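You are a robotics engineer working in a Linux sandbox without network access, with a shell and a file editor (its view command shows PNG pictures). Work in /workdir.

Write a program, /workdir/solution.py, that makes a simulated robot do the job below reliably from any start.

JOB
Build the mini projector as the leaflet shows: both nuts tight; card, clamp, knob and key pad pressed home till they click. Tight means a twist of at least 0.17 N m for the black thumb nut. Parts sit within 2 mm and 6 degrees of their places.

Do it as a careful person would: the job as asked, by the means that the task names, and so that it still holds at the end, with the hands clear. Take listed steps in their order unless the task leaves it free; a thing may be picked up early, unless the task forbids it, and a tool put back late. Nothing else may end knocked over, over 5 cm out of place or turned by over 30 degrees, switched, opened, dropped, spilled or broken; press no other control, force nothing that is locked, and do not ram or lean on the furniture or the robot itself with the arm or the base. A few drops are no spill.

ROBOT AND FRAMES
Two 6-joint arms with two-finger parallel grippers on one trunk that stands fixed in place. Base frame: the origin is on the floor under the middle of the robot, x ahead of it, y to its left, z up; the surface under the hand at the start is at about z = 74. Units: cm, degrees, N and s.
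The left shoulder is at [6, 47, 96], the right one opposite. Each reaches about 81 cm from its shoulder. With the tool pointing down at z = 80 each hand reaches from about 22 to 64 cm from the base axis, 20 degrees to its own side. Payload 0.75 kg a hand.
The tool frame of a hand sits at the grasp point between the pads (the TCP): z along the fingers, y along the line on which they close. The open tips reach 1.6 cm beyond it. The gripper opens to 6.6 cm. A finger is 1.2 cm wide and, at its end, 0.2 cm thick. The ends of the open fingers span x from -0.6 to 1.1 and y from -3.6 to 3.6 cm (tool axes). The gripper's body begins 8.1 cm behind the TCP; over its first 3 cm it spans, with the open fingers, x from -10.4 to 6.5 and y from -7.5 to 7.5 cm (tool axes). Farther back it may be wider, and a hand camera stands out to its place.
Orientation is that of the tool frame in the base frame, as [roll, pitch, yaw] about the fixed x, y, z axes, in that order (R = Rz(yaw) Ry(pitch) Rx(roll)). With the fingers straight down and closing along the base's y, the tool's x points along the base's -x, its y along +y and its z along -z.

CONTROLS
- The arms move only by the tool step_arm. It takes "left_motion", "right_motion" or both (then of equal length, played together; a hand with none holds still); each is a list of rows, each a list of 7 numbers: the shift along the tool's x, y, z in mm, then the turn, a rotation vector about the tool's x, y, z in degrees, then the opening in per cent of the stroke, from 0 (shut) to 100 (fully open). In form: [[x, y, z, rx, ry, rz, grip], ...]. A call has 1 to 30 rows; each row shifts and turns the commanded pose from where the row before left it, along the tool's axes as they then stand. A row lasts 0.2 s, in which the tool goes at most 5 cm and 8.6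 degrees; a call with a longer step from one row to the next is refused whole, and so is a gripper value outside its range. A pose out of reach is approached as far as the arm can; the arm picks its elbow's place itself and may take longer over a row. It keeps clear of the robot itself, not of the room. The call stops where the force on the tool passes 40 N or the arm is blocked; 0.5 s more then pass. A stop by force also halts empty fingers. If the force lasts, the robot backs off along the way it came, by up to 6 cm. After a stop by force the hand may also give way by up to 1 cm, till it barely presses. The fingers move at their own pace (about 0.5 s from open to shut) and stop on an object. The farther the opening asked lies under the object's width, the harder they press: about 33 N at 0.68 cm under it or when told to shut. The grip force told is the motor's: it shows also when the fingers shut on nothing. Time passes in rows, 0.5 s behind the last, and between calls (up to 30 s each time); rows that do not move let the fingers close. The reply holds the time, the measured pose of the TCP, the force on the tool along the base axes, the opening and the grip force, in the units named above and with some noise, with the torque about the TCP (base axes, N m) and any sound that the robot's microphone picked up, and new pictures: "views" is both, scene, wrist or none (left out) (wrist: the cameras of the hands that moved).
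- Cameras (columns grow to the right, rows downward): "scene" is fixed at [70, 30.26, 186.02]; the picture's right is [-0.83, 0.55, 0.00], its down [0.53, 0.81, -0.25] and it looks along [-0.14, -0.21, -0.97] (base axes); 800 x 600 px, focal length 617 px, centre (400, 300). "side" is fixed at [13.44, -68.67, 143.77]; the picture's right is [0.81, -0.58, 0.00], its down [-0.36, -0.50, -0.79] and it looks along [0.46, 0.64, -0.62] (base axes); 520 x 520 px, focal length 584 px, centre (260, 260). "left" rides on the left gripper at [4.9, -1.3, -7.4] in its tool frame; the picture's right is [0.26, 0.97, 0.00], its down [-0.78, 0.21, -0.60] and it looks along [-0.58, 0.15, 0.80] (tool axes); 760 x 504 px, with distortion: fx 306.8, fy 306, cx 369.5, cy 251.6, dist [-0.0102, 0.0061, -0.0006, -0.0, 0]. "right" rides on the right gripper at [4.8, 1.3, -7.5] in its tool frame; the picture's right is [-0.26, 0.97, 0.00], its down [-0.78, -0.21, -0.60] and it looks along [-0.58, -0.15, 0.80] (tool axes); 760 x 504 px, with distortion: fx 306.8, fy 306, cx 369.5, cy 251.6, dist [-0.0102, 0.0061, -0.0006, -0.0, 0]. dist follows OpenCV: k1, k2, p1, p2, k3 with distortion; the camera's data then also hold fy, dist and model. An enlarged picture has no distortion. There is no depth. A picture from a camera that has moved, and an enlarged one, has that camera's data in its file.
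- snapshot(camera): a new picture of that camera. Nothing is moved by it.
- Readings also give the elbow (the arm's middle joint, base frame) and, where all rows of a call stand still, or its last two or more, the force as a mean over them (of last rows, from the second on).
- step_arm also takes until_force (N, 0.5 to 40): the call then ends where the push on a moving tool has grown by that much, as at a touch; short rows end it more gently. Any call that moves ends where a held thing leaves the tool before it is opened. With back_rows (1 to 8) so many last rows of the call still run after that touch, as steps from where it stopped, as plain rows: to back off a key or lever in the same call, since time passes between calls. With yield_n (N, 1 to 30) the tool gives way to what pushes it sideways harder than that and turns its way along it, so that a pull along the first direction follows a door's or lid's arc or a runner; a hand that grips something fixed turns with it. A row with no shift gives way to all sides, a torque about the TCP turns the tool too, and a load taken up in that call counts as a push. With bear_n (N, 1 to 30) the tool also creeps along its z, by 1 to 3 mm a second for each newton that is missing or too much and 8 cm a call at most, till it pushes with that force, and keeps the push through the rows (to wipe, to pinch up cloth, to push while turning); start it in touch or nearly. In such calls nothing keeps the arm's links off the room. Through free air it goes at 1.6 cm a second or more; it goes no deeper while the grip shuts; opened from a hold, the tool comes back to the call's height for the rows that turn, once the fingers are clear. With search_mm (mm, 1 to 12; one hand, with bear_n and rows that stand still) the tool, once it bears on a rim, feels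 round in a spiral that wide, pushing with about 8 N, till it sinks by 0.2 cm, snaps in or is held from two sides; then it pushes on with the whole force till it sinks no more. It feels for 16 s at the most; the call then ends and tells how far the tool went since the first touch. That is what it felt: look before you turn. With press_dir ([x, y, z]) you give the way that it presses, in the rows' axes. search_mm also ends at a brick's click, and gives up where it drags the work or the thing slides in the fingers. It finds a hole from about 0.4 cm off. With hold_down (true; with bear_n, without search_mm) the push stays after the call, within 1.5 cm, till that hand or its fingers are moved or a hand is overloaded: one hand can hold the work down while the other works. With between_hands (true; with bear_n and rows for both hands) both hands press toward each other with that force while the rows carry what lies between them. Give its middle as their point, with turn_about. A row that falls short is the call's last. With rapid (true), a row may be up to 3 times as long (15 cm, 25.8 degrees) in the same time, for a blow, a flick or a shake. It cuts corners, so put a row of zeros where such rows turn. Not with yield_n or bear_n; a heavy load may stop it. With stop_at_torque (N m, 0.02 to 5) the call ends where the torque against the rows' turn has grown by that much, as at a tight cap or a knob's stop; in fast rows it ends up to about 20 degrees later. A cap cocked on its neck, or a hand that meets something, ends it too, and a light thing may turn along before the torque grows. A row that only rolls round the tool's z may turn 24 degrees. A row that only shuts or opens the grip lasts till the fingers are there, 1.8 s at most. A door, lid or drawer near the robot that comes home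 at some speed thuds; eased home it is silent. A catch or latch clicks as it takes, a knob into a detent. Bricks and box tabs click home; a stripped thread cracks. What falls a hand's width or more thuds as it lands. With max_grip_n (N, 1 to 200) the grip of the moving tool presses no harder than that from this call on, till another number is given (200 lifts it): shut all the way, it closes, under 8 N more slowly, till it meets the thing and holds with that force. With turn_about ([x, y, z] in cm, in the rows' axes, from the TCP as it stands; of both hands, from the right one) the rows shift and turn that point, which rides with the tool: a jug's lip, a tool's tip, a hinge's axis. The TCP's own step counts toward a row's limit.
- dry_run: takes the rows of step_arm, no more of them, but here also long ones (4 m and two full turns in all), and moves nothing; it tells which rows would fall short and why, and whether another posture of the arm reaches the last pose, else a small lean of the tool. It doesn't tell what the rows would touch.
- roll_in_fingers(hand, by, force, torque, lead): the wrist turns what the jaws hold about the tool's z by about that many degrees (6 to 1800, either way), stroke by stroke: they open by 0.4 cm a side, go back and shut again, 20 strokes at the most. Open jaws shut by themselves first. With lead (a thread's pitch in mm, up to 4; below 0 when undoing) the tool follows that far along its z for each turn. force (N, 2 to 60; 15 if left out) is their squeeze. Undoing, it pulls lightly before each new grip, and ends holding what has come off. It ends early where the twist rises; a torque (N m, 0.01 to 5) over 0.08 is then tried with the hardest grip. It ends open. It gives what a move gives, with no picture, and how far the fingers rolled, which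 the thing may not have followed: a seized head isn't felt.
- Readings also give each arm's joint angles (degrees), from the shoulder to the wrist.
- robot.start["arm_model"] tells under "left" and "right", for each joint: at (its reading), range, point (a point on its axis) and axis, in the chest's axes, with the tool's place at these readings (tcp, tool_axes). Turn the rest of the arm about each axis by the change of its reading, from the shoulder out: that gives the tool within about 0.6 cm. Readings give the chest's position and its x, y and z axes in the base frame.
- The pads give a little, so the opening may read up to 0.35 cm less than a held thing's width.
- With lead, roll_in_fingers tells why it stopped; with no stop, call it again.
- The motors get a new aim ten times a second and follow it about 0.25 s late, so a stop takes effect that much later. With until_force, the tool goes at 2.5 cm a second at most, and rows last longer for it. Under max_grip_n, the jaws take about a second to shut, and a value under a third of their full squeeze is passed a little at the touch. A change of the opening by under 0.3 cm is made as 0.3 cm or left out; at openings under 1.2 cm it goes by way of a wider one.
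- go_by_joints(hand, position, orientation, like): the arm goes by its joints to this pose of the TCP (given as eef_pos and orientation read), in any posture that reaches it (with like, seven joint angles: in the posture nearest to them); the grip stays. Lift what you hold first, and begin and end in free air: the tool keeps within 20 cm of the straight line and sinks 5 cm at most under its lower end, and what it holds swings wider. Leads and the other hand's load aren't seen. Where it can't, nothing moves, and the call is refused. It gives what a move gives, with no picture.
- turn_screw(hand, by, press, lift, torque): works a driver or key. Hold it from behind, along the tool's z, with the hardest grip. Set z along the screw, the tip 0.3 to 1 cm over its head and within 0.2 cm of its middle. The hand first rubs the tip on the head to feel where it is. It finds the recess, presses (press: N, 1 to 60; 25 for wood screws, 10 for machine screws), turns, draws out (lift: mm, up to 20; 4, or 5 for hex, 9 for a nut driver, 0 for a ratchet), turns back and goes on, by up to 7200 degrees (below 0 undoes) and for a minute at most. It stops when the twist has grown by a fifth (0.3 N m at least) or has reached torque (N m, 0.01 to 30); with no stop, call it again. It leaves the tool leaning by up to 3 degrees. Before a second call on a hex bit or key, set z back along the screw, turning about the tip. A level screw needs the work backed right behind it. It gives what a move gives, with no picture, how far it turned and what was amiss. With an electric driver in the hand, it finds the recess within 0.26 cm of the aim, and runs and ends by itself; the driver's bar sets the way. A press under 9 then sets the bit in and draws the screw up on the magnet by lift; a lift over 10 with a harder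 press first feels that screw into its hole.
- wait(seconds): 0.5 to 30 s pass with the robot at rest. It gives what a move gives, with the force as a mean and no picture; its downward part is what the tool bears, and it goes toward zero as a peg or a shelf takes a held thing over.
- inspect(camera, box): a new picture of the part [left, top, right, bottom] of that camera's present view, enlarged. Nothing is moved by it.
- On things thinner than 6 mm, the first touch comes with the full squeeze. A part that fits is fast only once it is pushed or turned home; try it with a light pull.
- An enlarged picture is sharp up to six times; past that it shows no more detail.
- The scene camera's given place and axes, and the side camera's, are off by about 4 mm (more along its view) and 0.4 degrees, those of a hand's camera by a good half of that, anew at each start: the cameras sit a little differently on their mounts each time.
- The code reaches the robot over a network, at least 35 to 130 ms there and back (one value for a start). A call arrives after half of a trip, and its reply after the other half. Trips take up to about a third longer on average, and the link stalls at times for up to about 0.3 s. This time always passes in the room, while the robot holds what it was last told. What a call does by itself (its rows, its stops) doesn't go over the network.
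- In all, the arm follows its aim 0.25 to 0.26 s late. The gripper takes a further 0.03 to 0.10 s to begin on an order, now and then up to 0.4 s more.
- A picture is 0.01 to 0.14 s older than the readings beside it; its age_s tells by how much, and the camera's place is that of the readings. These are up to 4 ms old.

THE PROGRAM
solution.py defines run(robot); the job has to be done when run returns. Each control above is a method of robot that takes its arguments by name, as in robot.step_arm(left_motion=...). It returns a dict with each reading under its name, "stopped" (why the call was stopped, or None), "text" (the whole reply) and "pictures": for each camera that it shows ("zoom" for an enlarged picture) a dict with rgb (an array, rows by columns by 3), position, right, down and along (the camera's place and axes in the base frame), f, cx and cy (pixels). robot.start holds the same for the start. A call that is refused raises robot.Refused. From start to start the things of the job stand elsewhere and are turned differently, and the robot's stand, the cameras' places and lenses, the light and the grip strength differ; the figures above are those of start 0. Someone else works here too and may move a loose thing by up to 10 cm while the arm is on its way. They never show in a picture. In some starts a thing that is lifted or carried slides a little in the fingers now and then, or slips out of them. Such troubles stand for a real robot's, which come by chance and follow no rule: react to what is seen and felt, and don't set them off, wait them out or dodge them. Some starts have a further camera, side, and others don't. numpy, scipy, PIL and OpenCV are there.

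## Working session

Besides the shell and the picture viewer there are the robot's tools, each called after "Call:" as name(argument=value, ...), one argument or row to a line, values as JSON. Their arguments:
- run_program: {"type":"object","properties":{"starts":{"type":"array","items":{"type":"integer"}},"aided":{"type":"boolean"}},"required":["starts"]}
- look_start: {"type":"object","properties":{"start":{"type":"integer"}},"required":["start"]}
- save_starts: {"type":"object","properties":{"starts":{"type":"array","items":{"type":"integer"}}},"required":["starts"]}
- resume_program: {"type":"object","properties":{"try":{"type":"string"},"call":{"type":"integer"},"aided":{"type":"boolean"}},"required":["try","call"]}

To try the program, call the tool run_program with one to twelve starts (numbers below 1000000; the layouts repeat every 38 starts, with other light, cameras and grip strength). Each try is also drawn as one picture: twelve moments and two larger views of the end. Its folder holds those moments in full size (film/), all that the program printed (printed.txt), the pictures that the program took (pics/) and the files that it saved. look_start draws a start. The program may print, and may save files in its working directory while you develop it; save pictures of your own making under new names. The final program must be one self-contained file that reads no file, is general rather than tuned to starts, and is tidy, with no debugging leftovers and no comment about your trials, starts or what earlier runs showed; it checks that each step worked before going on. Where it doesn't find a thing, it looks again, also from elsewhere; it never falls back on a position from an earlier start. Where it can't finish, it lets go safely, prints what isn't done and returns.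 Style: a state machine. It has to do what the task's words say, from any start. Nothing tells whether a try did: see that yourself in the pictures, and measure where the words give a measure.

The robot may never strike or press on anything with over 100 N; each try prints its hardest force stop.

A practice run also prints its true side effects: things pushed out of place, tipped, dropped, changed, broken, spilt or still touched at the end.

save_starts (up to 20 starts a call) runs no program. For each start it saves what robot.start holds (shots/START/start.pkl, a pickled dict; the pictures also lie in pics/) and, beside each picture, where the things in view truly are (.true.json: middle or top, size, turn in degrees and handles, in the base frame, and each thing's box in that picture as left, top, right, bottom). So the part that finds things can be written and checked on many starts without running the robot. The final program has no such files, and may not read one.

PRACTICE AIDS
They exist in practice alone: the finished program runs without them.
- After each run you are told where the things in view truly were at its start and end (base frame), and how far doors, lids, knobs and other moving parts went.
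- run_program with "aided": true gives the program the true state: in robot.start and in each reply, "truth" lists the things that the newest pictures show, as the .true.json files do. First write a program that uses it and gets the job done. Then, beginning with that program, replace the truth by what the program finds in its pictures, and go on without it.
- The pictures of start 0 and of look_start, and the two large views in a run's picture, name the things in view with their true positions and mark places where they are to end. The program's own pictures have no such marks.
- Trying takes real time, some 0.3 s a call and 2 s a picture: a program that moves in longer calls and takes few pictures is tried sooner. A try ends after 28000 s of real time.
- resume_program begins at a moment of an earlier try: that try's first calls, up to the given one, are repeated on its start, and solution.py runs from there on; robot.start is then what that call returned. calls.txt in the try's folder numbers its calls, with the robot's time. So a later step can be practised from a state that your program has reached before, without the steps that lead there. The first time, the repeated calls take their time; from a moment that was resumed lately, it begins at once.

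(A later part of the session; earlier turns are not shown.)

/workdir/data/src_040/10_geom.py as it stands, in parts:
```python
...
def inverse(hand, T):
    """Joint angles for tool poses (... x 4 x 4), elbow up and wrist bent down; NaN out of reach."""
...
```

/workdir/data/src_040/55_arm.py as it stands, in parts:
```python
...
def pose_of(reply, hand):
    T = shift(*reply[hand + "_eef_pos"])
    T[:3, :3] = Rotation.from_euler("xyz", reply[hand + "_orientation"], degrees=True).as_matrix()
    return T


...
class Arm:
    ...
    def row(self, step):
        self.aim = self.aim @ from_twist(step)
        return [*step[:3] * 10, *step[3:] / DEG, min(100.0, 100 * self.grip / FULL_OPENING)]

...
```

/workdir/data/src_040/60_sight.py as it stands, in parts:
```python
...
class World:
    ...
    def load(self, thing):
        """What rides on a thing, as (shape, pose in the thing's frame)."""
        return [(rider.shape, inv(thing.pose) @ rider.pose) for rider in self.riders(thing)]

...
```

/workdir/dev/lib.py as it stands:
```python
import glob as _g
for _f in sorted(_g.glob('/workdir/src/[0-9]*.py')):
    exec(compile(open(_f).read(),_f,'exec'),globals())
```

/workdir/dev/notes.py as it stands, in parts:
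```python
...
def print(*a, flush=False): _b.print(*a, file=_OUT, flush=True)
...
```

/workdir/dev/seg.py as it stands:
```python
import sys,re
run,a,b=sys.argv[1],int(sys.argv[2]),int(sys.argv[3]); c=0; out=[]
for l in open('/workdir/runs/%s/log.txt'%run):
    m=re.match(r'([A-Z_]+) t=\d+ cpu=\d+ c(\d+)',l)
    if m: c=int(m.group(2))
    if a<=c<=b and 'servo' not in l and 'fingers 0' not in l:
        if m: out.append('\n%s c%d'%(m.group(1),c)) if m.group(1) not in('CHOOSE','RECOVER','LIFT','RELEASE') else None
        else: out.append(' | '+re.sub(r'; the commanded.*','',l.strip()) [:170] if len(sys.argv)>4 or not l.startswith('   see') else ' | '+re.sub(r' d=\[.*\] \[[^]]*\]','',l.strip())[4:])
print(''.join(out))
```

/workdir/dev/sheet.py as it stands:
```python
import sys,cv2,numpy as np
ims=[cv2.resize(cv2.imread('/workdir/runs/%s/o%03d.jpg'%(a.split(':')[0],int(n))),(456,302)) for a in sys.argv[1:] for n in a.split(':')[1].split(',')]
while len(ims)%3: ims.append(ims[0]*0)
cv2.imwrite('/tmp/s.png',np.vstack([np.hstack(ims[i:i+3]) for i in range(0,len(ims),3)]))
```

```bash
cd /workdir/dev; export OMP_NUM_THREADS=1 OPENBLAS_NUM_THREADS=1; cat > short.py <<'E'
# one line per start: troubles, clicks, nut twist, end
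import sys,re,glob
run=sys.argv[1]
for f in sorted(glob.glob('/workdir/runs/%s_start*/log.txt'%run),key=lambda f:int(re.findall(r'start(\d+)',f)[0])):
    s=re.findall(r'start(\d+)',f)[0]
    if len(sys.argv)>2 and s not in sys.argv[2:]: continue
    L=open(f).read().split('\n'); c=0; out=[]; strokes=[]; last=None; cur=''; st=''
    for l in L:
        m=re.match(r'([A-Z_]+) t=(\d+) cpu=(\d+) c(\d+)',l)
        if m:
            c=int(m.group(4)); t=m.group(2); cpu=m.group(3); st=m.group(1)
            if st=='VERIFY' and last: strokes.append(last); last=None
            if st=='PUSH_HOME': out.append('push:'+cur)
            if st=='SWEEP': out.append('SWEEP')
            continue
        if l.startswith('   plan'): cur=l.split()[1]
        if re.match(r'[a-z_]+: ',l): out.append('c%d '%c+re.sub(r'stopped in row.*?: |the |; the commanded.*','',l.strip())[:70])
        m=re.match(r'   stroke ([\d.-]+) twist ([\d.-]+)',l)
        if m: last='%.0f/%s'%(float(m.group(1)),m.group(2))
        if 'thud' in l or 'pop' in l or 'crack' in l: out.append('c%d '%c+re.findall(r'heard: [a-z, ]*',l)[0])
        if 'ROCK1' in l or 'ROCK2' in l: out.append(l.split()[0]+':'+cur)
        if 'SEATED' in l and 'OFF' in l and 'card' not in l and 'nut' not in l: out.append(l.strip())
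    o=[]
    for x in out:
        if o and o[-1][0]==x: o[-1][1]+=1
        else: o.append([x,1])
    print(s,'t%s cpu%s'%(t,cpu),'snaps',sum('snap' in l for l in L if 'TEXT' in l),'nuts',strokes,'|',[l for l in L if l][-1][:60],'|','; '.join(a+('*%d'%n if n>1 else '') for a,n in o))
E
python short.py 040
```

```text
76 t1157 cpu71 snaps 4 nuts ['2191/0.31', '2194/0.27'] | the projector is built | SWEEP; ROCK1:card; ROCK1:white; ROCK2:white*2
77 t1205 cpu85 snaps 4 nuts ['2175/0.29', '2201/0.27'] | the projector is built | c422 lift: right arm held thing left tool; push:knob
78 t1363 cpu90 snaps 4 nuts ['2242/0.25', '2173/0.27'] | the projector is built | ROCK1:lamp; ROCK1:blue; ROCK2:blue; c370 lift: left arm held thing left tool; ROCK1:cover; ROCK2:cover; c525 screw: nut is not tight yet; c775 heard: thud ; c775 carry: right arm held thing left tool; push:knob
79 t1084 cpu70 snaps 4 nuts ['2255/0.27', '2194/0.24'] | the projector is built | c426 screw: nut is not tight yet; ROCK1:knob
80 t1070 cpu89 snaps 4 nuts ['2193/0.25', '2162/0.27'] | the projector is built | SEATED white plate [0.3 -1.1 2.0] OFF; c288 choose: no way to take fan; c290 examine: fan is not where it was; SEATED fan [-0.1 -1.6 2.0] OFF
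81 t1242 cpu77 snaps 4 nuts ['2179/0.26', '2227/0.25'] | the projector is built | ROCK1:cover; ROCK2:cover; c451 verify: cover does not sit in its place; c524 screw: nut is not tight yet; push:knob
82 t1233 cpu84 snaps 4 nuts ['2190/0.29', '2174/0.27'] | the projector is built | c34 grasp: board has moved; c39 approach: board is not where it was; ROCK1:card; ROCK1:white; ROCK2:white; push:knob
83 t1672 cpu156 snaps 4 nuts ['2187/0.27', '2184/0.27'] | the projector is built | c168 grasp: funnel has moved; c173 approach: funnel is not where it was; c303 verify: white plate does not sit in its place; ROCK1:lens; ROCK2:lens; ROCK1:lens; ROCK2:lens; c437 verify: lens does not sit in its place; c482 insert: lens has turned in fingers; c494 insert: lens has turned in fingers; ROCK1:lens; c536 verify: lens does not sit in its place; c566 verify: lens does not sit in its place; c650 carry: chassis is not where it was; c657 carry: chassis is not where it was; push:keypad
84 t1224 cpu94 snaps 4 nuts ['2176/0.26', '2176/0.29'] | the projector is built | c67 grasp: knob has moved; c72 approach: knob is not where it was; ROCK1:card; c493 grasp: fingers do not get down to nut
85 t1078 cpu68 snaps 4 nuts ['2176/0.29', '2169/0.28'] | the projector is built | 
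86 t1261 cpu83 snaps 4 nuts ['2194/0.29', '2188/0.25'] | the projector is built | c58 approach: clamp is not where it was; ROCK1:board; ROCK1:lens*2; c373 insert: lens has turned in fingers; ROCK1:lens; ROCK2:lens; ROCK1:cover; ROCK2:cover; ROCK1:cover; ROCK2:cover
87 t1211 cpu72 snaps 4 nuts ['2195/0.28', '2193/0.26'] | the projector is built | ROCK1:card; ROCK1:lens; c451 carry: chassis is not where it was; ROCK1:cover; ROCK1:nut; push:keypad
```

```bash
cd /workdir/dev; export OMP_NUM_THREADS=1 OPENBLAS_NUM_THREADS=1; for s in 79 85; do grep -h "stroke\|^screw" ../runs/040_start$s/log.txt | awk '/stroke/{printf "%d:%s ", $2, $4} /^screw/{printf "TROUBLE "} END{print ""}'; done; python seg.py 040_start79 420 470 v | cut -c1-900; python seg.py 040_start78 520 560 v | cut -c1-700; python seg.py 040_start81 520 560 v | cut -c1-700
```

```text
319:0.00 638:0.03 957:0.02 1276:0.02 1596:0.05 1915:0.05 2216:0.03 TROUBLE 2254:-0.14 2254:0.27 319:0.03 638:0.03 957:0.01 1276:0.02 1596:0.07 1915:0.04 2188:-0.14 2188:0.21 2188:0.24 2188:0.20 2188:0.24 2193:-0.16 2193:0.24 
318:0.05 638:0.06 957:0.02 1276:0.02 1595:0.03 1915:0.00 2176:-0.34 2176:0.19 2176:0.29 319:0.07 638:-0.01 958:0.03 1278:0.05 1597:0.04 1917:0.03 2169:-0.31 2169:0.22 2169:0.28 

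SCREW c426 | see #159 projector 0.55 d=[0.0 -0.1 -1.3] [0.1 -0.1 -0.2] | stroke 319.13 twist 0.00 z 82.60 q6 -159 open 2.07 f 26.0 F[3 -3 -0] [-0.30 0.15 2.51] | see #160 projector 0.49 d=[2.0 -0.0 -1.0] [0.1 -0.1 0.1] | stroke 638.25 twist 0.03 z 81.97 q6 -159 open 2.09 f 25.6 F[-0 -1 6] [0.07 0.09 1.90] | see #161 projector 0.56 d=[-0.9 0.5 -0.8] [0.1 0.2 0.4] | stroke 957.64 twist 0.02 z 82.45 q6 -159 open 2.05 f 26.5 F[1 -1 -4] [0.03 0.18 2.39] | see #162 projector 0.53 d=[0.5 0.0 -0.3] [0.2 0.2 0.3] | stroke 1276.93 twist 0.02 z 82.08 q6 -159 open 2.09 f 26.6 F[-4 4 -0] [0.18 -0.04 2.04] | see #163 projector 0.58 d=[-0.7 -0.1 -0.5] [0.1 0.2 -0.1] | stroke 1596.11 twist 0.05 z 82.33 q6 -159 open 2.07 f 26.2 F[1 -1 -5] [0.18 0.06 2.30] | see #164 projector 0.59 d=[-0.5 0.2 -0.3] [-0.0 0.1 -0.2] | stroke 1915.04 twist 0.05 z 82.08 q6 -159 open 2.07 f 26.2 F[-2 1 -4] [0.22 -0.02 2.06] |

SCREW c525 | TRUTH c528 black thumb nut [32.6 -3.2 74.6] -> [37.8 2.0 81.2] tilt 0 yaw 161.0 | see #183 projector 0.52 d=[0.3 0.1 -1.1] [0.1 0.1 -0.0] | stroke 319.15 twist 0.03 z 82.68 q6 -159 open 2.05 f 33.2 F[1 -4 0] [-0.31 -0.37 2.58] | see #184 projector 0.48 d=[-0.0 -3.1 -1.5] [0.0 0.1 -0.8] | stroke 638.32 twist 0.03 z 82.09 q6 -159 open 2.09 f 32.6 F[-0 2 4] [0.13 0.07 2.02] | see #185 projector 0.53 d=[-0.4 0.4 -0.8] [0.2 0.3 0.2] | stroke 957.78 twist 0.08 z 82.02 q6 -159 open 2.05 f 33.1 F[2 -4 0] [0.23 -0.19 1.97] | see #186 projector 0.48 d=[-0.9 -0.1 0.0] [0.1 0.2 -0.7] | stroke 1276.91 twist 0.02 z 82.15 q6 -159 open 2.09 f 32.8 F[-3 4 0] [0.08 -0.03 2.12] | see #187 projecto

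SCREW c524 | TRUTH c527 black thumb nut [36.0 27.9 74.6] -> [42.0 7.3 81.2] tilt 0 yaw 11.0 | see #189 projector 0.53 d=[-0.7 0.7 -1.1] [0.5 0.2 0.6] | stroke 318.73 twist 0.03 z 82.22 q6 -159 open 2.04 f 33.1 F[-4 2 1] [0.18 -0.00 2.10] | see #190 projector 0.51 d=[-0.4 0.9 -0.8] [0.4 0.2 -0.2] | stroke 638.66 twist 0.06 z 82.32 q6 -160 open 2.08 f 32.6 F[-2 1 3] [0.07 -0.01 2.20] | see #191 projector 0.54 d=[-0.3 0.2 -0.8] [0.4 0.1 0.1] | stroke 957.10 twist 0.08 z 82.16 q6 -158 open 2.04 f 33.1 F[-0 -2 -0] [0.36 0.15 2.05] | see #192 projector 0.53 d=[-0.8 1.7 -0.7] [0.1 0.1 1.0] | stroke 1276.65 twist 0.11 z 82.21 q6 -160 open 2.06 f 33.3 F[-2 2 8] [0.23 0.10 2.12] | see #193 projector 0
```

View /workdir/runs/040_start83/film.png

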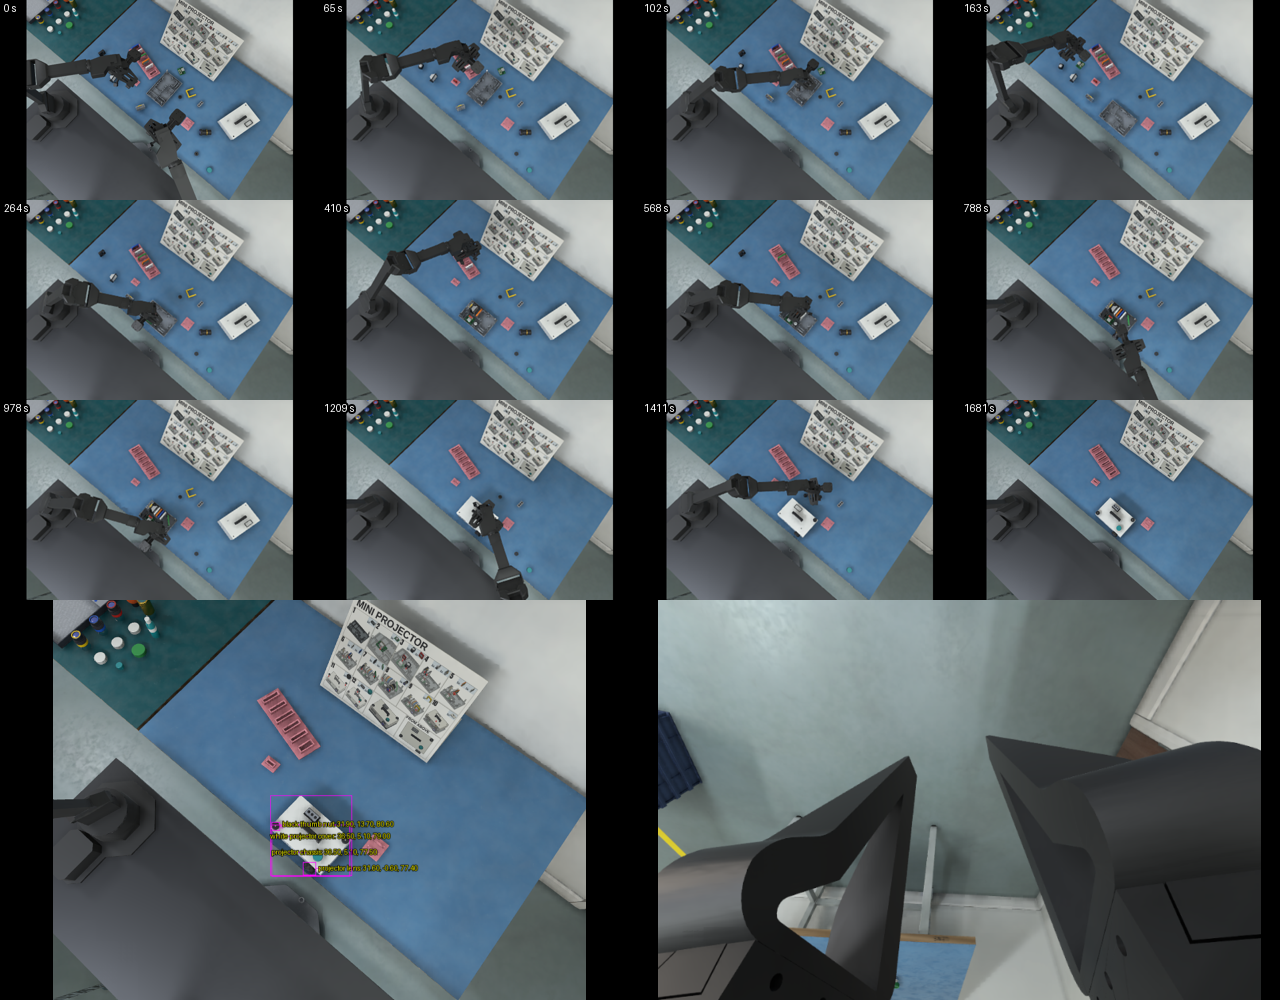

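```bash
cd /workdir/dev; for s in 79 78 81; do grep -B5 -A8 "^screw" ../runs/040_start$s/log.txt | cut -c1-170; echo; done
```

```text
   stroke 1915.04 twist 0.05 z 82.08 q6 -159 open 2.07 f 26.2 F[-2 1 -4] [0.22 -0.02 2.06] 
   see #165 projector 0.57 d=[-0.7 0.3 -0.3] [0.0 0.2 -0.1] 
   TEXT c486 stopped in row 29 (left hand): the held thing left the tool; the commanded pose is now the measured one
   servo [-0.1 -0.1 -3.4] [-0.8 1.3 -3.8] [-2.5 0.6 -3.9]
   stroke 2216.90 twist 0.03 z 82.81 q6 -142 open 0.00 f 21.0 F[1 -2 1] [-0.21 -0.05 2.80]  the held thing left the tool; the comma
screw: the nut is not tight yet
RECOVER t=727 cpu=59 c488
CHOOSE t=729 cpu=59 c490
SURVEY t=729 cpu=59 c490
   TRUTH c494 projector chassis [40.1 12.9 77.5] -> [39.3 12.9 77.5] tilt 0 yaw -93.0
   TRUTH c494 reflector funnel [42.4 17.7 77.0] -> [41.9 17.6 77.0] tilt 0 yaw -93.0
   TRUTH c494 grooved lens plate [42.4 15.3 77.0] -> [41.8 15.2 77.0] tilt 0 yaw -92.0
   TRUTH c494 orange heat filter [42.4 13.9 77.0] -> [41.8 13.8 77.0] tilt 0 yaw -93.0
   TRUTH c494 blue picture panel [42.5 12.5 77.0] -> [41.7 12.4 77.0] tilt 0 yaw -93.0

   TRUTH c580 projector lens [27.8 4.5 77.4] -> [27.0 4.8 77.4] tilt 0 yaw -96.0
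   TRUTH c580 white projector cover [32.8 9.9 79.0] -> [32.3 10.0 79.0] tilt 0 yaw -96.0
   TRUTH c580 yellow lens clamp [30.3 4.3 77.2] -> [29.6 4.5 77.2] tilt 0 yaw 84.0
   TRUTH c580 black thumb nut [37.3 1.4 80.8] -> [36.4 1.3 80.7] tilt 0 yaw 44.0
   see #189 projector 0.53 d=[-4.7 1.0 -0.2] [0.1 -0.0 -2.6] 
screw: the nut is not tight yet
RECOVER t=941 cpu=70 c582
CHOOSE t=944 cpu=70 c584
SURVEY t=944 cpu=70 c584
   enter projector 0.60 [32.3 10.1] -97
CHOOSE t=953 cpu=71 c589
SCREW t=953 cpu=72 c589
   see #190 projector 0.56 d=[1.0 -0.4 -0.9] [0.3 -0.7 0.2] 
   see #191 nut 0.48 d=[0.1 -0.5 -4.6] [-1.4 -1.4 -3.1] err [-1 -0 -0]

   stroke 1913.79 twist 0.11 z 82.16 q6 -159 open 2.04 f 32.9 F[1 -1 1] [0.33 0.07 2.09] 
   see #195 projector 0.54 d=[-0.9 1.2 -0.7] [0.1 -0.0 0.7] 
   TEXT c576 stopped in row 22 (left hand): the held thing left the tool; the commanded pose is now the measured one
   servo [1.0 -1.3 -0.3] [1.9 0.4 -1.8] [-2.4 3.2 -5.7]
   stroke 2139.73 twist 0.02 z 82.97 q6 -66 open 0.00 f 23.2 F[-0 0 -0] [0.04 -0.49 2.90]  the held thing left the tool; the comma
screw: the nut is not tight yet
RECOVER t=987 cpu=69 c578
CHOOSE t=989 cpu=69 c580
SURVEY t=989 cpu=69 c580
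   TRUTH c584 black thumb nut [41.5 8.3 80.7] -> [41.9 8.0 80.6] tilt 0 yaw 41.0
   enter projector 0.65 [33.4 3.1] 2
CHOOSE t=999 cpu=70 c585
SCREW t=999 cpu=70 c585
   see #196 projector 0.51 d=[-0.8 -1.0 -1.5] [0.7 0.2 -0.1] 
```

```bash
cd /workdir/dev; python seg.py 040_start83 400 600 v | grep -v "^APPROACH" | cut -c1-620
```

```text
VERIFY c407 | TRUTH c408 green framed mirror [60.3 35.6 76.8] -> [39.9 -1.6 77.0] tilt 0 yaw 135.0 | see #154 chassis 0.65 d=[-0.2 0.3 -0.2] [-0.0 -0.1 0.1] err [-1 1 1] | VERIFY #155 mirror snug 0.61 loose 0.62 [-0.6 0.1 0.6] [-0.2 0.2 -0.1] | SEATED mirror [0.0 0.0 -0.0] | plan lens right w3.0 lean0->(33,-2)0
GRASP c413 | see #157 lens 0.47 d=[-0.2 -0.0 0.2] [0.5 0.3 -0.1] err [3 3 -0] | grip 2.83 of 3.00 f=32.4
CARRY c420 | see #158 lens 0.52 d=[0.2 -0.1 0.1] [0.3 0.1 0.4] err [1 2 -0] | see #159 chassis 0.58 d=[1.3 0.0 -0.3] [-0.3 -0.1 -0.0] err [0 1 1]
INSERT c422 | see #160 lens 0.52 d=[-0.0 -0.1 0.3] [0.4 -0.3 -0.0] err [1 1 -0] | see #161 chassis 0.58 d=[1.0 -0.1 0.0] [-0.0 0.2 0.0] err [1 2 1] | DOWN h 0.69 of 1.30 xy[3.8 0.3] F[-2 -2 0] | ROCK0 h 0.64 -> 0.62 xy[2.6 0.1] F[-1 -3 8] | ROCK1 h 0.62 -> 0.49 xy[2.3 -0.1] F[0 -0 11] | ROCK2 h 0.49 -> 0.47 xy[2.0 0.0] F[-1 -2 12] | see #162 lens 0.39 d=[0.1 0.1 2.7] [-0.2 3.9 -0.3] err [2 2 1] | ROCK1 h 0.74 -> 0.61 xy[2.1 -0.0] F[-0 -2 10] | ROCK2 h 0.61 -> 0.58 xy[1.6 -0.0] F[0 -0 13]
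VERIFY c437 | TRUTH c438 projector lens [48.2 -21.5 75.8] -> [30.7 -1.6 76.9] tilt 25 yaw -89.0 | see #163 chassis 0.55 d=[0.0 0.1 0.0] [0.2 -0.2 0.1] err [0 2 1] | VERIFY #164 lens snug 0.08 loose 0.13 [-0.3 0.5 -8.3] [-1.5 15.5 0.1] | see #165 chassis 0.57 d=[-0.2 -0.1 0.2] [-0.1 -0.1 0.1] err [-0 2 1] | VERIFY #166 lens snug 0.07 loose 0.09 [0.6 -1.5 3.4] [2.9 -11.9 -5.5] | see #167 chassis 0.53 d=[0.3 -0.1 0.3] [-0.2 -0.5 -0.1] err [0 2 1] | VERIFY #168 lens snug 0.07 loose 0.10 [0.0 0.5 -8.5] [0.9 14.1 -0.8] | see #169 chassis 0.52 d=[0.1 -0.2 0.2] [0.1 -0.2 0.0] err [0 2 1] | VERIFY #170 lens snug 0.03 loos
SURVEY c446 | see #171 chassis 0.55 d=[-1.5 0.2 -0.2] [-0.1 -0.1 -0.4] err [-1 2 1] | RIVALS #172 lens r0:0.14 r0:0.10 r0:0.07 r1:0.05 [30.7 -1.3 76.4] | tilt 153 true 25 [30.7, -1.6, 76.9] | see #173 chassis 0.57 d=[-0.8 0.1 -0.0] [-0.1 -0.2 -0.3] err [-1 2 1] | see #174 cradle 0.52 d=[-1.5 -0.3 5.1] [-0.3 -0.1 0.2] | see #175 clamp 0.65 d=[1.3 0.3 -3.7] [0.2 0.2 0.2] err [1 4 -4] | see #176 nut 0.63 d=[0.5 -0.1 -2.7] [0.2 -0.3 -2.3] err [0 4 -3] | RIVALS #177 lens r0:0.13 r0:0.11 r0:0.08 r1:0.05 [31.7 -1.3 77.3] | tilt 46 true 25 [30.7, -1.6, 76.9] | see #178 chassis 0.51 d=[-0.6 -0.0 0.5] [-0.0 -0.2 -0.3] err 
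EXAMINE c459 | see #190 chassis 0.53 d=[0.2 0.3 0.2] [-0.1 -0.6 -0.1] err [0 2 1] | RIVALS #191 lens r0:0.18 r0:0.14 [30.8 -1.4 76.8] | tilt 155 true 25 [30.7, -1.6, 76.9] | see #192 chassis 0.55 d=[0.4 -0.2 -0.0] [-0.0 -0.1 0.0] err [0 2 1] | RIVALS #193 lens r0:0.15 r0:0.13 [30.7 -1.4 76.9] | tilt 151 true 25 [30.7, -1.6, 76.9] | see #194 chassis 0.56 d=[0.5 0.0 0.3] [0.2 -0.1 -0.1] err [0 2 1] | RIVALS #195 lens r0:0.18 r0:0.16 [30.7 -1.4 77.0] | tilt 152 true 25 [30.7, -1.6, 76.9] | see #196 chassis 0.63 d=[0.3 0.1 0.1] [-0.1 0.4 0.2] err [0 2 1] | RIVALS #197 lens r0:0.15 r0:0.14 [30.7 -1.4 77.0] | tilt 151 
GRASP c474 | see #202 chassis 0.56 d=[0.5 0.1 0.3] [0.0 -0.0 -0.1] err [0 2 1] | see #203 lens 0.45 d=[-0.3 0.1 1.1] [-0.8 -0.2 -0.4] err [0 2 1] | grip 3.45 of 3.52 f=28.1
CARRY c480 | see #204 lens 0.52 d=[1.2 0.7 -0.5] [1.3 -0.6 1.9] err [2 2 0] | see #205 chassis 0.47 d=[0.3 0.4 0.0] [0.3 -0.3 0.2] err [0 2 1]
INSERT c482 | see #206 lens 0.49 d=[0.0 -0.0 0.1] [0.4 -0.2 -0.4] err [1 2 0] | see #207 chassis 0.60 d=[0.2 -0.1 -0.4] [-0.0 -0.2 -0.0] err [0 2 1] | DOWN h 0.84 of 1.30 xy[0.5 1.0] F[-1 1 1] | ROCK0 h 0.46 -> 0.19 xy[1.7 -0.3] F[-1 0 5] | see #208 lens 0.48 d=[0.3 -0.2 4.1] [0.8 -9.7 -0.3] err [1 1 0] | insert: the lens has turned in the fingers | plan lens right w3.5 lean13->(33,-1)22
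CARRY c492 | see #209 lens 0.50 d=[-0.3 0.1 0.1] [0.3 0.0 -0.1] err [1 2 -0] | see #210 chassis 0.47 d=[-0.3 0.3 0.4] [-0.0 -0.2 0.1] err [-0 2 1]
INSERT c494 | see #211 lens 0.48 d=[-0.2 -0.0 0.3] [0.0 -0.3 -0.3] err [2 2 -0] | see #212 chassis 0.56 d=[0.0 0.2 0.1] [0.1 -0.0 0.0] err [0 2 1] | DOWN h 0.79 of 1.30 xy[1.6 1.0] F[-1 -0 1] | ROCK0 h 0.25 -> -0.26 xy[2.8 -0.3] F[-2 2 2] | see #213 lens 0.50 d=[-0.8 -0.2 7.6] [4.7 -17.9 0.0] err [2 1 0] | insert: the lens has turned in the fingers | plan lens right w3.5 lean23->(36,-11)40
CARRY c504 | see #214 lens 0.51 d=[-0.5 -0.2 -1.3] [-0.2 0.6 0.0] err [2 2 -0]
SET_DOWN c507 | plan lens right w3.0 lean0->(33,-1)0
GRASP c516 | see #216 lens 0.40 d=[-0.4 0.2 -0.7] [0.0 0.0 -0.1] err [2 3 -1] | grip 2.85 of 3.00 f=32.8
CARRY c522 | see #217 lens 0.37 d=[0.5 0.7 0.3] [1.0 -1.0 -1.8] err [1 2 -0] | see #218 chassis 0.62 d=[0.5 -0.2 0.3] [0.1 0.3 0.1] err [1 2 1]
INSERT c524 | see #219 lens 0.37 d=[0.1 0.0 0.1] [0.2 -0.1 -0.1] err [2 2 0] | see #220 chassis 0.62 d=[0.1 0.1 0.2] [0.1 0.1 0.2] err [0 2 1] | DOWN h 0.71 of 1.30 xy[1.6 0.0] F[-0 -3 0] | ROCK0 h 0.54 -> 0.45 xy[-0.5 -0.4] F[-1 -2 6] | ROCK1 h 0.45 -> 0.03 xy[-0.9 0.8] F[1 -1 7] | see #221 lens 0.37 d=[-1.6 -0.5 1.7] [-0.0 7.9 2.0] err [0 2 -2]
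VERIFY c536 | TRUTH c537 projector lens [35.7 -12.6 75.8] -> [32.8 -1.8 77.7] tilt 6 yaw -87.0 | see #222 chassis 0.60 d=[-0.1 0.1 -0.1] [0.0 0.0 0.1] err [0 2 1] | VERIFY #223 lens snug 0.26 loose 0.43 [-0.8 -1.6 1.3] [-6.1 6.8 3.0] | see #224 chassis 0.53 d=[0.1 -0.2 -0.0] [0.1 -0.0 -0.2] err [0 2 1] | VERIFY #225 lens snug 0.35 loose 0.54 [0.3 -1.3 2.1] [-5.3 6.8 2.9] | verify: the lens does not sit in its place | plan lens left w3.5 lean9->(33,-1)0
GRASP c547 | see #228 chassis 0.59 d=[0.1 -0.3 -0.0] [-0.0 0.1 -0.2] err [0 2 1] | see #229 lens 0.46 d=[0.0 -0.1 0.7] [1.2 -0.2 -0.1] err [0 1 -1] | grip 3.43 of 3.52 f=28.3
CARRY c553 | see #230 lens 0.42 d=[0.4 0.0 1.3] [-0.2 -1.9 -0.0] err [0 2 -1] | see #231 chassis 0.66 d=[0.1 -0.2 -0.1] [-0.3 0.1 -0.1] err [0 2 1]
INSERT c555 | see #232 lens 0.41 d=[-0.4 -0.1 -0.5] [-0.1 1.0 0.1] err [-0 2 -1] | see #233 chassis 0.69 d=[-0.2 0.0 -0.3] [-0.1 0.2 -0.0] err [-0 2 1] | DOWN h 0.96 of 1.30 xy[0.3 0.8] F[1 0 1] | ROCK0 h 0.96 -> 0.53 xy[2.6 0.4] F[0 -1 6] | ROCK0 h 0.53 -> 0.20 xy[3.3 0.3] F[0 0 5] | see #234 lens 0.26 d=[-1.2 -0.1 2.3] [-0.9 -4.7 0.1] err [-1 1 -2]
VERIFY c566 | TRUTH c567 projector lens [32.8 -1.8 77.7] -> [32.5 -1.6 78.0] tilt 7 yaw -90.0 | see #235 chassis 0.63 d=[-0.1 0.2 0.2] [-0.1 0.1 0.0] err [-0 2 1] | VERIFY #236 lens snug 0.07 loose 0.47 [-3.9 -0.4 4.1] [6.8 -6.3 0.3] | see #237 chassis 0.53 d=[-0.5 -0.2 0.0] [-0.3 -0.4 -0.2] err [-1 2 1] | VERIFY #238 lens snug 0.28 loose 0.50 [-2.7 -0.0 5.6] [6.6 -7.2 0.5] | see #239 chassis 0.64 d=[0.3 -0.0 -0.0] [-0.1 0.1 -0.1] err [0 2 1] | VERIFY #240 lens snug 0.07 loose 0.47 [-3.7 -0.9 3.4] [-2.0 -6.7 -0.2] | verify: the lens does not sit in its place | plan lens left w3.5 lean10->(33,-1)0
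GRASP c577 | see #243 chassis 0.51 d=[-0.2 -0.2 0.2] [0.1 -0.1 -0.0] err [-0 2 1] | see #244 lens 0.44 d=[-0.1 -0.2 0.2] [-0.0 -0.1 0.0] err [1 2 1] | grip 3.43 of 3.52 f=27.3
CARRY c583 | see #245 lens 0.50 d=[-0.2 -0.0 -0.2] [0.8 -0.2 0.0] err [1 3 0] | see #246 chassis 0.50 d=[0.1 0.1 0.0] [0.1 -0.4 0.0] err [-0 2 1]
INSERT c585 | see #247 lens 0.46 d=[0.1 -0.2 0.1] [-0.5 -0.4 -0.8] err [0 2 1] | see #248 chassis 0.42 d=[0.1 0.1 -0.3] [0.2 -0.3 0.1] err [-0 2 1] | DOWN h 0.78 of 1.30 xy[0.2 -0.1] F[-1 2 -1] | see #249 lens 0.42 d=[0.2 0.1 -0.1] [0.2 -0.4 0.2] err [1 2 -0]
VERIFY c595 | TRUTH c596 projector lens [32.5 -1.6 78.0] -> [32.9 -1.7 77.4] tilt 3 yaw -90.0 | see #250 chassis 0.53 d=[-0.2 -0.0 -0.1] [0.0 -0.2 -0.0] err [-0 2 1] | VERIFY #251 lens snug 0.45 loose 0.45 [1.3 -0.3 -0.4] [-2.1 0.0 0.0] | SEATED lens [1.0 0.9 0.2] | plan clamp left w4.8 lean45->(40,40)45 + left w4.8 lean102->(35,-1)12
GRASP c599 | see #253 clamp 0.59 d=[0.1 0.0 -0.5] [0.1 -0.2 -0.0] err [1 4 -0] | grip 4.71 of 4.80 f=33.0
```

```bash
cd /workdir/dev; for r in 040_start83 040_start86 040_start87; do awk '/plan lens/{p=1} /plan clamp/{p=0} p' ../runs/$r/log.txt | grep "servo\|DOWN\|INSERT\|plan" | awk '/INSERT/{q=1} /plan/{q=0; print} q' | cut -c1-170 | head -22; echo; done; for r in ../runs/03[0238]_* ../runs/040_*; do awk '/plan lens/{p=1} /plan clamp|plan cover/{p=0} p' $r/log.txt | grep "DOWN h\|ROCK\|^insert\|^verify" | awk '/DOWN/{printf " D%s%s%s", $3, $6, $7} /ROCK/{printf " r%s", substr($1,5)} /^insert|^verify/{printf " !"} END{printf ";"}'; done | fold -w 220
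```

```text
   plan lens right w3.0 lean0->(33,-2)0
INSERT t=685 cpu=60 c422
   servo [-2.0 -0.9 -0.3]
   servo [0.6 2.0 1.3] [0.3 0.9 0.4] [3.8 -0.1 1.1]
   DOWN h 0.69 of 1.30 xy[3.8 0.3] F[-2 -2 0] 
   servo [2.7 -0.3 -7.5]
   plan lens right w3.5 lean13->(33,-1)12
INSERT t=846 cpu=120 c482
   servo [-0.3 -1.4 1.0]
   servo [0.8 -0.2 -0.1] [0.7 -0.0 -0.8] [0.6 0.9 -0.2]
   DOWN h 0.84 of 1.30 xy[0.5 1.0] F[-1 1 1] 
   servo [1.1 -0.2 -5.5]
   plan lens right w3.5 lean13->(33,-1)22
INSERT t=862 cpu=120 c494
   servo [-1.0 0.2 0.7]
   servo [0.1 0.5 -0.4] [1.0 0.8 0.1] [1.6 1.0 -0.0]
   DOWN h 0.79 of 1.30 xy[1.6 1.0] F[-1 -0 1] 
   servo [2.7 -0.3 -3.7]
   plan lens right w3.5 lean23->(36,-11)40
   plan lens right w3.0 lean0->(33,-1)0
INSERT t=908 cpu=124 c524
   servo [-0.4 0.7 -1.8]

   plan lens right w3.0 lean12->(28,9)12
INSERT t=604 cpu=59 c373
   servo [0.5 -0.8 -2.2]
   servo [1.0 2.8 4.0] [-0.6 2.1 2.2] [0.8 -1.4 -1.1]
   DOWN h 0.91 of 1.30 xy[1.0 -1.4] F[-0 -0 0] 
   servo [-0.3 -3.2 -8.0]
   plan lens right w3.0 lean12->(28,9)1
INSERT t=628 cpu=60 c387
   servo [0.2 -3.0 -1.5]
   servo [1.2 2.2 5.8] [-0.8 0.1 -0.5] [-1.6 -0.8 -4.2]
   DOWN h 1.24 of 1.30 xy[-1.7 -1.0] F[-1 0 0] RIM

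   plan lens right w3.0 lean0->(44,-24)0
   plan lens right w3.0 lean0->(44,-24)0
   plan chassis left w0.8 lean0->(32,8)0
   plan board left w2.0 lean0->(28,11)0
INSERT t=202 cpu=29 c109
   servo [-2.3 1.8 -2.0]
   servo [0.5 -2.0 2.0] [0.6 -0.7 0.3] [-0.2 -0.1 -0.8]
   DOWN h 0.38 of 0.80 xy[-0.2 -0.0] F[2 1 2] 
   servo [-0.2 0.2 -0.8]
   plan speaker left w2.2 lean0->(28,7)0
INSERT t=234 cpu=30 c131
   servo [-0.9 0.0 -0.8]
   servo [-0.8 0.2 0.1] [0.4 -0.3 0.9] [-0.5 0.3 -0.4]
   DOWN h 0.24 of 0.70 xy[-0.5 0.5] F[1 0 0] 
   servo [-0.2 0.5 -1.0]
   plan card left w2.2 lean0->(29,12)0
INSERT t=269 cpu=32 c155
   servo [-1.7 0.1 -0.8]
   servo [-0.5 1.5 -0.6] [-0.7 0.3 -0.9] [-0.6 0.1 -3.5]
   DOWN h 0.56 of 0.72 xy[-0.7 0.1] F[-1 2 8] RIM
   plan funnel left w5.0 lean0->(34,13)0
INSERT t=307 cpu=33 c177

 D0.84xy[-0.8-0.2];; D0.77xy[-0.2-0.6]; D0.74xy[-1.3-0.3] r0 r0 r0 r0 r0 r0; D0.79xy[-0.8-0.4]; D0.81xy[-0.40.4]; D0.28xy[0.00.3] D0.43xy[-0.20.6] r0 D0.33xy[0.90.2] D0.20xy[0.2-0.1] D0.47xy[-0.10.4] D1.47xy[-1.71.2] r0 
r0 r0 D1.14xy[-0.00.6] D1.13xy[0.7-0.0] D2.04xy[-2.2-0.6] r0 r1 r2 D1.56xy[-0.3-1.9] r0 r0 r1 r2 D0.82xy[1.60.6] r0 r1 r2 D1.17xy[-0.01.2] r0 r1 r2 ! D1.10xy[-1.4-0.2] r0 r1 r2 D1.18xy[0.1-0.2] r0 r1 r2 D1.05xy[0.3-0.2] 
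r0 r1 r2 D1.02xy[0.30.2] r0 r1 r2 ! D1.49xy[1.80.5] r0 r0 r0 r0 r1 r2 D2.84xy[-1.65.0] r0 r1 r2 D2.80xy[-1.65.7] r0 r1 r2 D2.79xy[-0.25.6] r0 r1 r2 !; D0.72xy[0.61.3]; D0.75xy[-0.40.6]; D0.32xy[-0.10.3] D0.41xy[-0.50.4] 
r0 D0.42xy[-0.70.8] r0 D0.46xy[0.50.2] r0 D0.57xy[0.10.2] D1.39xy[-0.70.5] r0 r0 D1.10xy[0.00.2] D1.08xy[0.3-0.1] D1.20xy[0.8-0.2] D0.72xy[-0.2-0.4] D1.47xy[0.11.8] r0 r0 D0.75xy[-0.8-0.2];; D0.78xy[-0.2-0.3] r0 r1 r2; D
0.82xy[2.90.4] r0 r1 r2 r2 ! D0.94xy[-1.2-0.4] r0; D1.04xy[-1.40.7] r0 r0; D0.87xy[-1.2-0.4] r0 r1 r1 ! D0.90xy[-0.00.1]; D0.90xy[-0.4-0.2]; D0.73xy[0.40.6]; D0.91xy[-0.0-0.9] r0 r1 r1 ! D0.83xy[0.2-0.6]; D0.79xy[1.30.8]
 r0 r0; D0.67xy[1.0-0.9] r0 r1 ! D0.73xy[2.2-1.2] r0 r1 ! D0.88xy[-0.50.2]; D0.79xy[0.3-0.2]; D0.76xy[0.1-0.1];; D0.87xy[-0.61.4]; D0.86xy[0.80.5]; D0.88xy[-0.9-1.4] r0 r1 r2 ! D0.75xy[-1.2-0.0] r0 r1 r1 ! D0.80xy[0.30.2
] r0 r1; D0.69xy[0.31.3] r1 ! D0.75xy[0.10.4];; D0.85xy[0.21.4] r0 r1 r1 ! D0.79xy[0.0-0.2]; D0.76xy[0.20.2]; D0.84xy[0.50.0] r0 ! D0.88xy[-0.8-0.1]; D0.77xy[0.40.3]; D0.80xy[-0.2-0.3]; D0.97xy[-0.6-0.7] r0 r0; D1.14xy[-
0.7-1.6] r0 r0; D0.68xy[-0.3-1.9] r0 D0.23xy[0.00.0] D0.53xy[-1.20.7] r0 r0 D0.21xy[0.00.2] D0.54xy[-0.20.4] D1.20xy[0.1-0.2] D1.11xy[-0.5-0.3] D1.12xy[0.2-0.2] D1.15xy[0.41.0] D0.82xy[-0.8-0.9] D1.43xy[-0.20.9] r0 r0 D0
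.75xy[0.6-0.2]; D0.81xy[-0.5-0.6]; D0.74xy[0.40.2]; D0.75xy[2.20.3] r0 r1 r1 r2 ! D0.82xy[-0.30.4]; D0.74xy[-0.00.2] ! D0.59xy[1.31.3]; D0.75xy[1.3-0.9] r0 ! D0.82xy[-0.3-0.4]; D0.61xy[-0.52.4] r0 r1; D0.76xy[-0.71.0]; D
0.86xy[0.9-0.4] r0 r1 r1 r1 r2; D0.75xy[2.70.6] r0 r1 r1 r1 ! D0.73xy[0.91.6]; D0.88xy[-0.70.7]; D0.58xy[1.90.5]; D0.77xy[-0.2-0.7]; D0.81xy[-0.8-0.4]; D0.78xy[0.2-0.3]; D0.91xy[0.3-0.7] r0; D0.56xy[0.30.7] r0 D0.44xy[-0
.00.5] r0 D0.35xy[0.0-1.6] D0.40xy[-0.40.6] r0 D0.60xy[0.40.1] D1.04xy[0.2-0.1] D1.40xy[-0.30.8] r0 r0 D1.05xy[0.7-0.3] D1.45xy[-0.41.1] r0 r0 D0.70xy[0.30.0] D1.37xy[-0.30.5] r0 r0 D0.90xy[0.4-0.5] r0; D0.63xy[0.3-1.6];
 D0.69xy[3.80.3] r0 r1 r2 r1 r2 ! D0.84xy[0.51.0] r0 ! D0.79xy[1.61.0] r0 ! D0.71xy[1.60.0] r0 r1 ! D0.96xy[0.30.8] r0 r0 ! D0.78xy[0.2-0.1]; D0.80xy[0.2-0.2]; D0.81xy[-0.11.8] r0; D0.91xy[1.0-1.4] r0 r1 r1 ! D1.24xy[-1.
7-1.0] r0 r0 r1 r2; D0.38xy[-0.2-0.0] D0.24xy[-0.50.5] D0.56xy[-0.70.1] r0 r0 r1 D0.27xy[0.10.4] D0.57xy[0.1-0.5] D1.18xy[0.20.5] D1.17xy[-0.2-0.1] D1.43xy[-0.10.3] r0 r0 D1.40xy[-0.40.0] r0 r0 D0.86xy[-0.80.5] r0 r0 D1.
43xy[-0.70.3] r0 r0 D0.84xy[-0.80.1] r0 r1;
```

```bash
cd /workdir/dev; export OMP_NUM_THREADS=1 OPENBLAS_NUM_THREADS=1; python - <<'E'
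from lib import *
import pickle
np.set_printoptions(precision=2,suppress=True,linewidth=200)
L=pickle.load(open('/workdir/runs/040_start83/log.pkl','rb'))
prev=None
for c,name,k,r in L:
    if 421<=c<=431:
        q=inverse('right',pose_of(r,'right'))
        rows=np.array(k.get('right_motion',[[0]*7]))
        print(c,len(rows),rows[:,:6].sum(0),'dq',q-prev if prev is not None else q,r['right_eef_pos'],r['right_contact_force'])
        prev=q
E
grep -n "tool\b" ../src/50_belief.py | head -3; python sheet.py 040_start83:160,162,164,206,208,221
```

```text
421 11 [231.41 125.13  13.25   1.24  -1.02 -51.37] dq [56.5  44.05 60.82  0.41 76.85 55.79] [35.43, -2.28, 85.76] [-2.8, -2.9, -0.8]
423 7 [-1.87 -3.06 52.55  0.8   0.25  1.47] dq [-0.16  4.    1.99 -0.53 -6.24  1.68] [35.86, -2.23, 80.98] [0.1, 0.9, 0.8]
425 2 [ 1.45 -0.08  4.76  0.32  0.27 -0.42] dq [ 0.    0.54  0.24  0.22  0.18 -0.19] [35.61, -2.47, 80.36] [-1.6, -1.4, -0.7]
426 2 [ 0.35  1.56  3.31  0.04 -0.07 -0.34] dq [ 0.16  0.3   0.04 -0.08 -0.62 -0.31] [35.57, -2.31, 80.05] [-1.5, -0.8, 0.7]
427 3 [ 0.36  0.95  8.31  0.04 -0.06 -0.29] dq [ 0.48  0.99 -0.03 -0.12 -0.43 -0.08] [35.16, -2.18, 79.13] [-1.7, -2.2, 0.1]
428 3 [-0.13  0.22  8.99  0.    0.    0.01] dq [-0.04  0.06 -0.03 -0.13 -0.22 -0.09] [35.27, -2.16, 79.09] [-3.4, -5.8, 11.8]
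429 16 [ 2.09 -2.55  0.08  0.6   0.53  0.36] dq [-0.18 -0.06  0.19  0.44 -0.21 -0.14] [35.28, -2.18, 79.06] [-1.2, -2.6, 7.6]
430 16 [ 1.09 -1.83  3.7   0.44  0.29  0.02] dq [-0.07  0.21 -0.14  0.1  -0.01  0.19] [35.32, -2.18, 78.93] [0.4, -0.5, 11.3]
431 16 [ 1.34 -2.23  5.68  0.55  0.35  0.02] dq [-0.04 -0.03  0.12  0.05 -0.17 -0.16] [35.34, -2.19, 78.9] [-0.8, -1.6, 12.3]
64:    """An arm's tool as its joints place it. Its errors are the offsets of the joint readings."""
```

View /tmp/s.png

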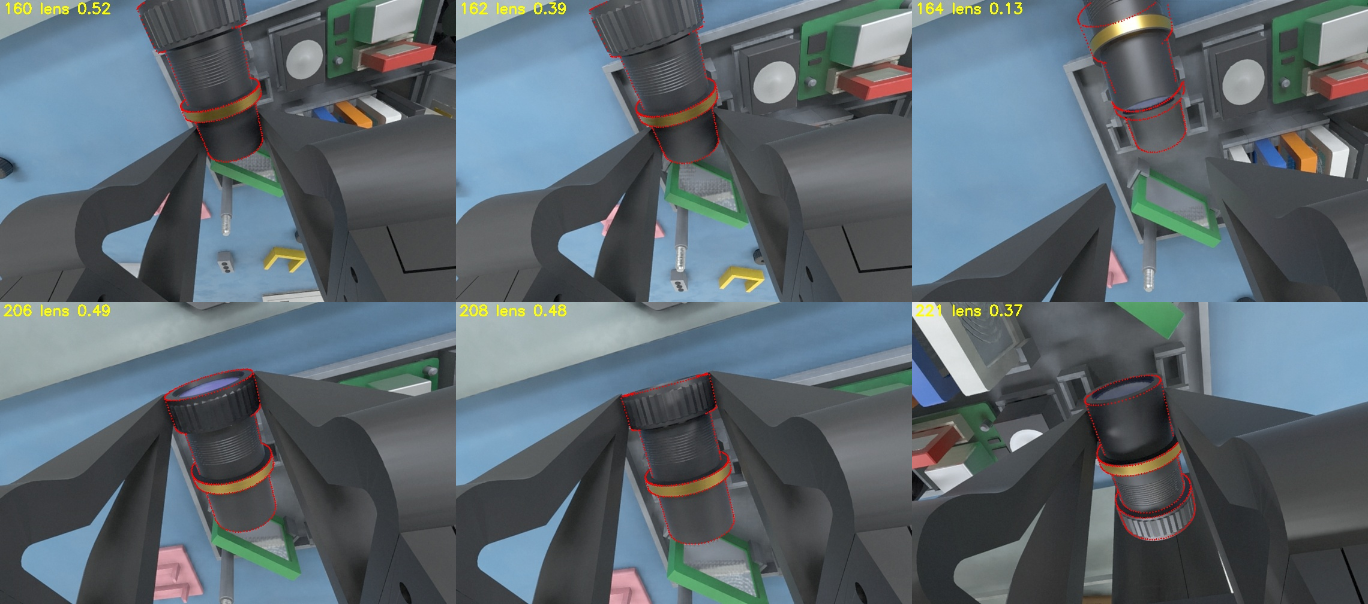

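```bash
cd /workdir/dev; f() { python seg.py $1 $2 $3 v | sed 's/ d=\[[^]]*\] \[[^]]*\]//g; s/| TRUTH c[0-9]* \(finned\|reflector\|orange\|blue\|green\|cooling\|speaker\|red\|yellow\)[^|]*//g; s/see //g' | grep "^INSERT\|^VERIFY\|^CARRY.*:\|^GRASP.*:\|^EXAM\|^SURV" | cut -c1-$4; echo; }; f 040_start81 425 500 700; f 040_start83 285 325 600; f 040_start83 645 690 500
```

```text
INSERT c436 | #162 cover 0.60 err [-3 2 -0] | DOWN h 1.13 of 1.20 xy[1.3 -1.8] F[-3 -1 6] RIM | ROCK0 h 1.13 -> 0.64 xy[3.3 0.2] F[-1 -0 4] | ROCK0 h 0.64 -> 0.64 xy[2.8 -1.2] F[-3 -3 7] | ROCK1 h 0.64 -> 0.61 xy[3.0 -1.1] F[-1 0 10] | ROCK2 h 0.61 -> 0.59 xy[2.6 -1.2] F[-1 -2 16] | #163 cover 0.63 err [-3 1 -1]
VERIFY c451 | TRUTH c452 white projector cover [54.4 -30.3 77.4] -> [33.8 2.4 79.8] tilt 4 yaw 0.0 | #164 chassis 0.00 err [-2 2 1] | VERIFY #165 cover snug 0.24 loose 0.63 [-1.1 1.9 7.4] [2.0 -2.9 0.7] | #166 chassis 0.00 err [-2 2 1] | VERIFY #167 cover snug 0.22 loose 0.55 [-1.1 1.7 7.1] [2.4 -2.9 0.8] | verify: the cover does not sit in its place | plan cover left w1.3 lean4->(34,2)0
INSERT c472 | #175 cover 0.56 err [-3 2 -0] | DOWN h 0.97 of 1.20 xy[-0.1 0.7] F[0 2 2] RIM | ROCK0 h 0.97 -> 0.21 xy[1.0 -1.6] F[2 -1 -1] | #176 cover 0.48 err [-3 1 -0]
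VERIFY c484 | TRUTH c485 white projector cover [33.8 2.4 79.8] -> [33.8 2.3 79.0] tilt 0 yaw -1.0 | #177 chassis 0.00 err [-2 1 1] | VERIFY #178 cover snug 0.55 loose 0.55 [-1.0 0.9 -0.5] [-0.4 0.5 -0.4] | SEATED cover [0.0 -0.0 -0.5] | plan nut left w2.2 lean37->(36,28)37 + left w2.2 lean0->(42,7)0

INSERT c293 | #103 white plate 0.50 err [-1 2 1] | #104 chassis 0.64 err [-0 2 1] | DOWN h 0.98 of 1.60 xy[-0.1 -0.1] F[-1 0 1] | #105 white plate 0.59 err [-1 1 1]
VERIFY c303 | TRUTH c304 grooved lens plate [39.9 6.5 77.0] -> [40.0 2.3 77.0] tilt 0 yaw 90.0 | #106 chassis 0.61 err [-1 2 1] | VERIFY #107 white plate snug 0.65 loose 0.72 [0.3 -0.6 1.8] [-3.4 -0.3 0.2] | #108 chassis 0.65 err [-1 1 1] | VERIFY #109 white plate snug 0.58 loose 0.68 [-3.0 -0.5 6.9] [0.5 4.2 0.2] | #110 chassis 0.60 err [-1 2 1] | VERIFY #111 white plate snug 0.67 loose 0.73 [0.3 -0.4 2.2] [-2.1 0.3 -0.1] | verify: the white plate does not sit in its place | plan white plate left w5.0 lean4->(40,2)0
INSERT c322 | #118 white plate 0.61 err [-1 2 1] | #119 chassis 0.63 err [-0 2 1] | DOWN h 1.10 of 1.60 xy[0.2 -0.2] F[-0 1 0] | #120 white plate 0.64 err [-1 1 0]

CARRY c650 | #265 cover 0.56 err [0 1 -1] | #266 chassis 0.00 err [-0 2 1] | carry: the chassis is not where it was
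SURVEY c653 | enter chassis 0.51 [37.5 4.4] -90 | plan cover right w1.3 lean0->(38,4)25
CARRY c657 | #267 cover 0.56 err [1 1 -1] | #268 chassis 0.00 err [0 2 1] | carry: the chassis is not where it was
SURVEY c661 | enter chassis 0.51 [37.5 4.4] -90 | plan cover right w1.3 lean0->(48,-36)25
INSERT c688 | #275 cover 0.46 err [0 2 -0] | DOWN h 0.67 of 1.20 xy[-0.1 -0.4] F[0 0 -1] | #276 cover 0.45 err [1 2 -1]
```

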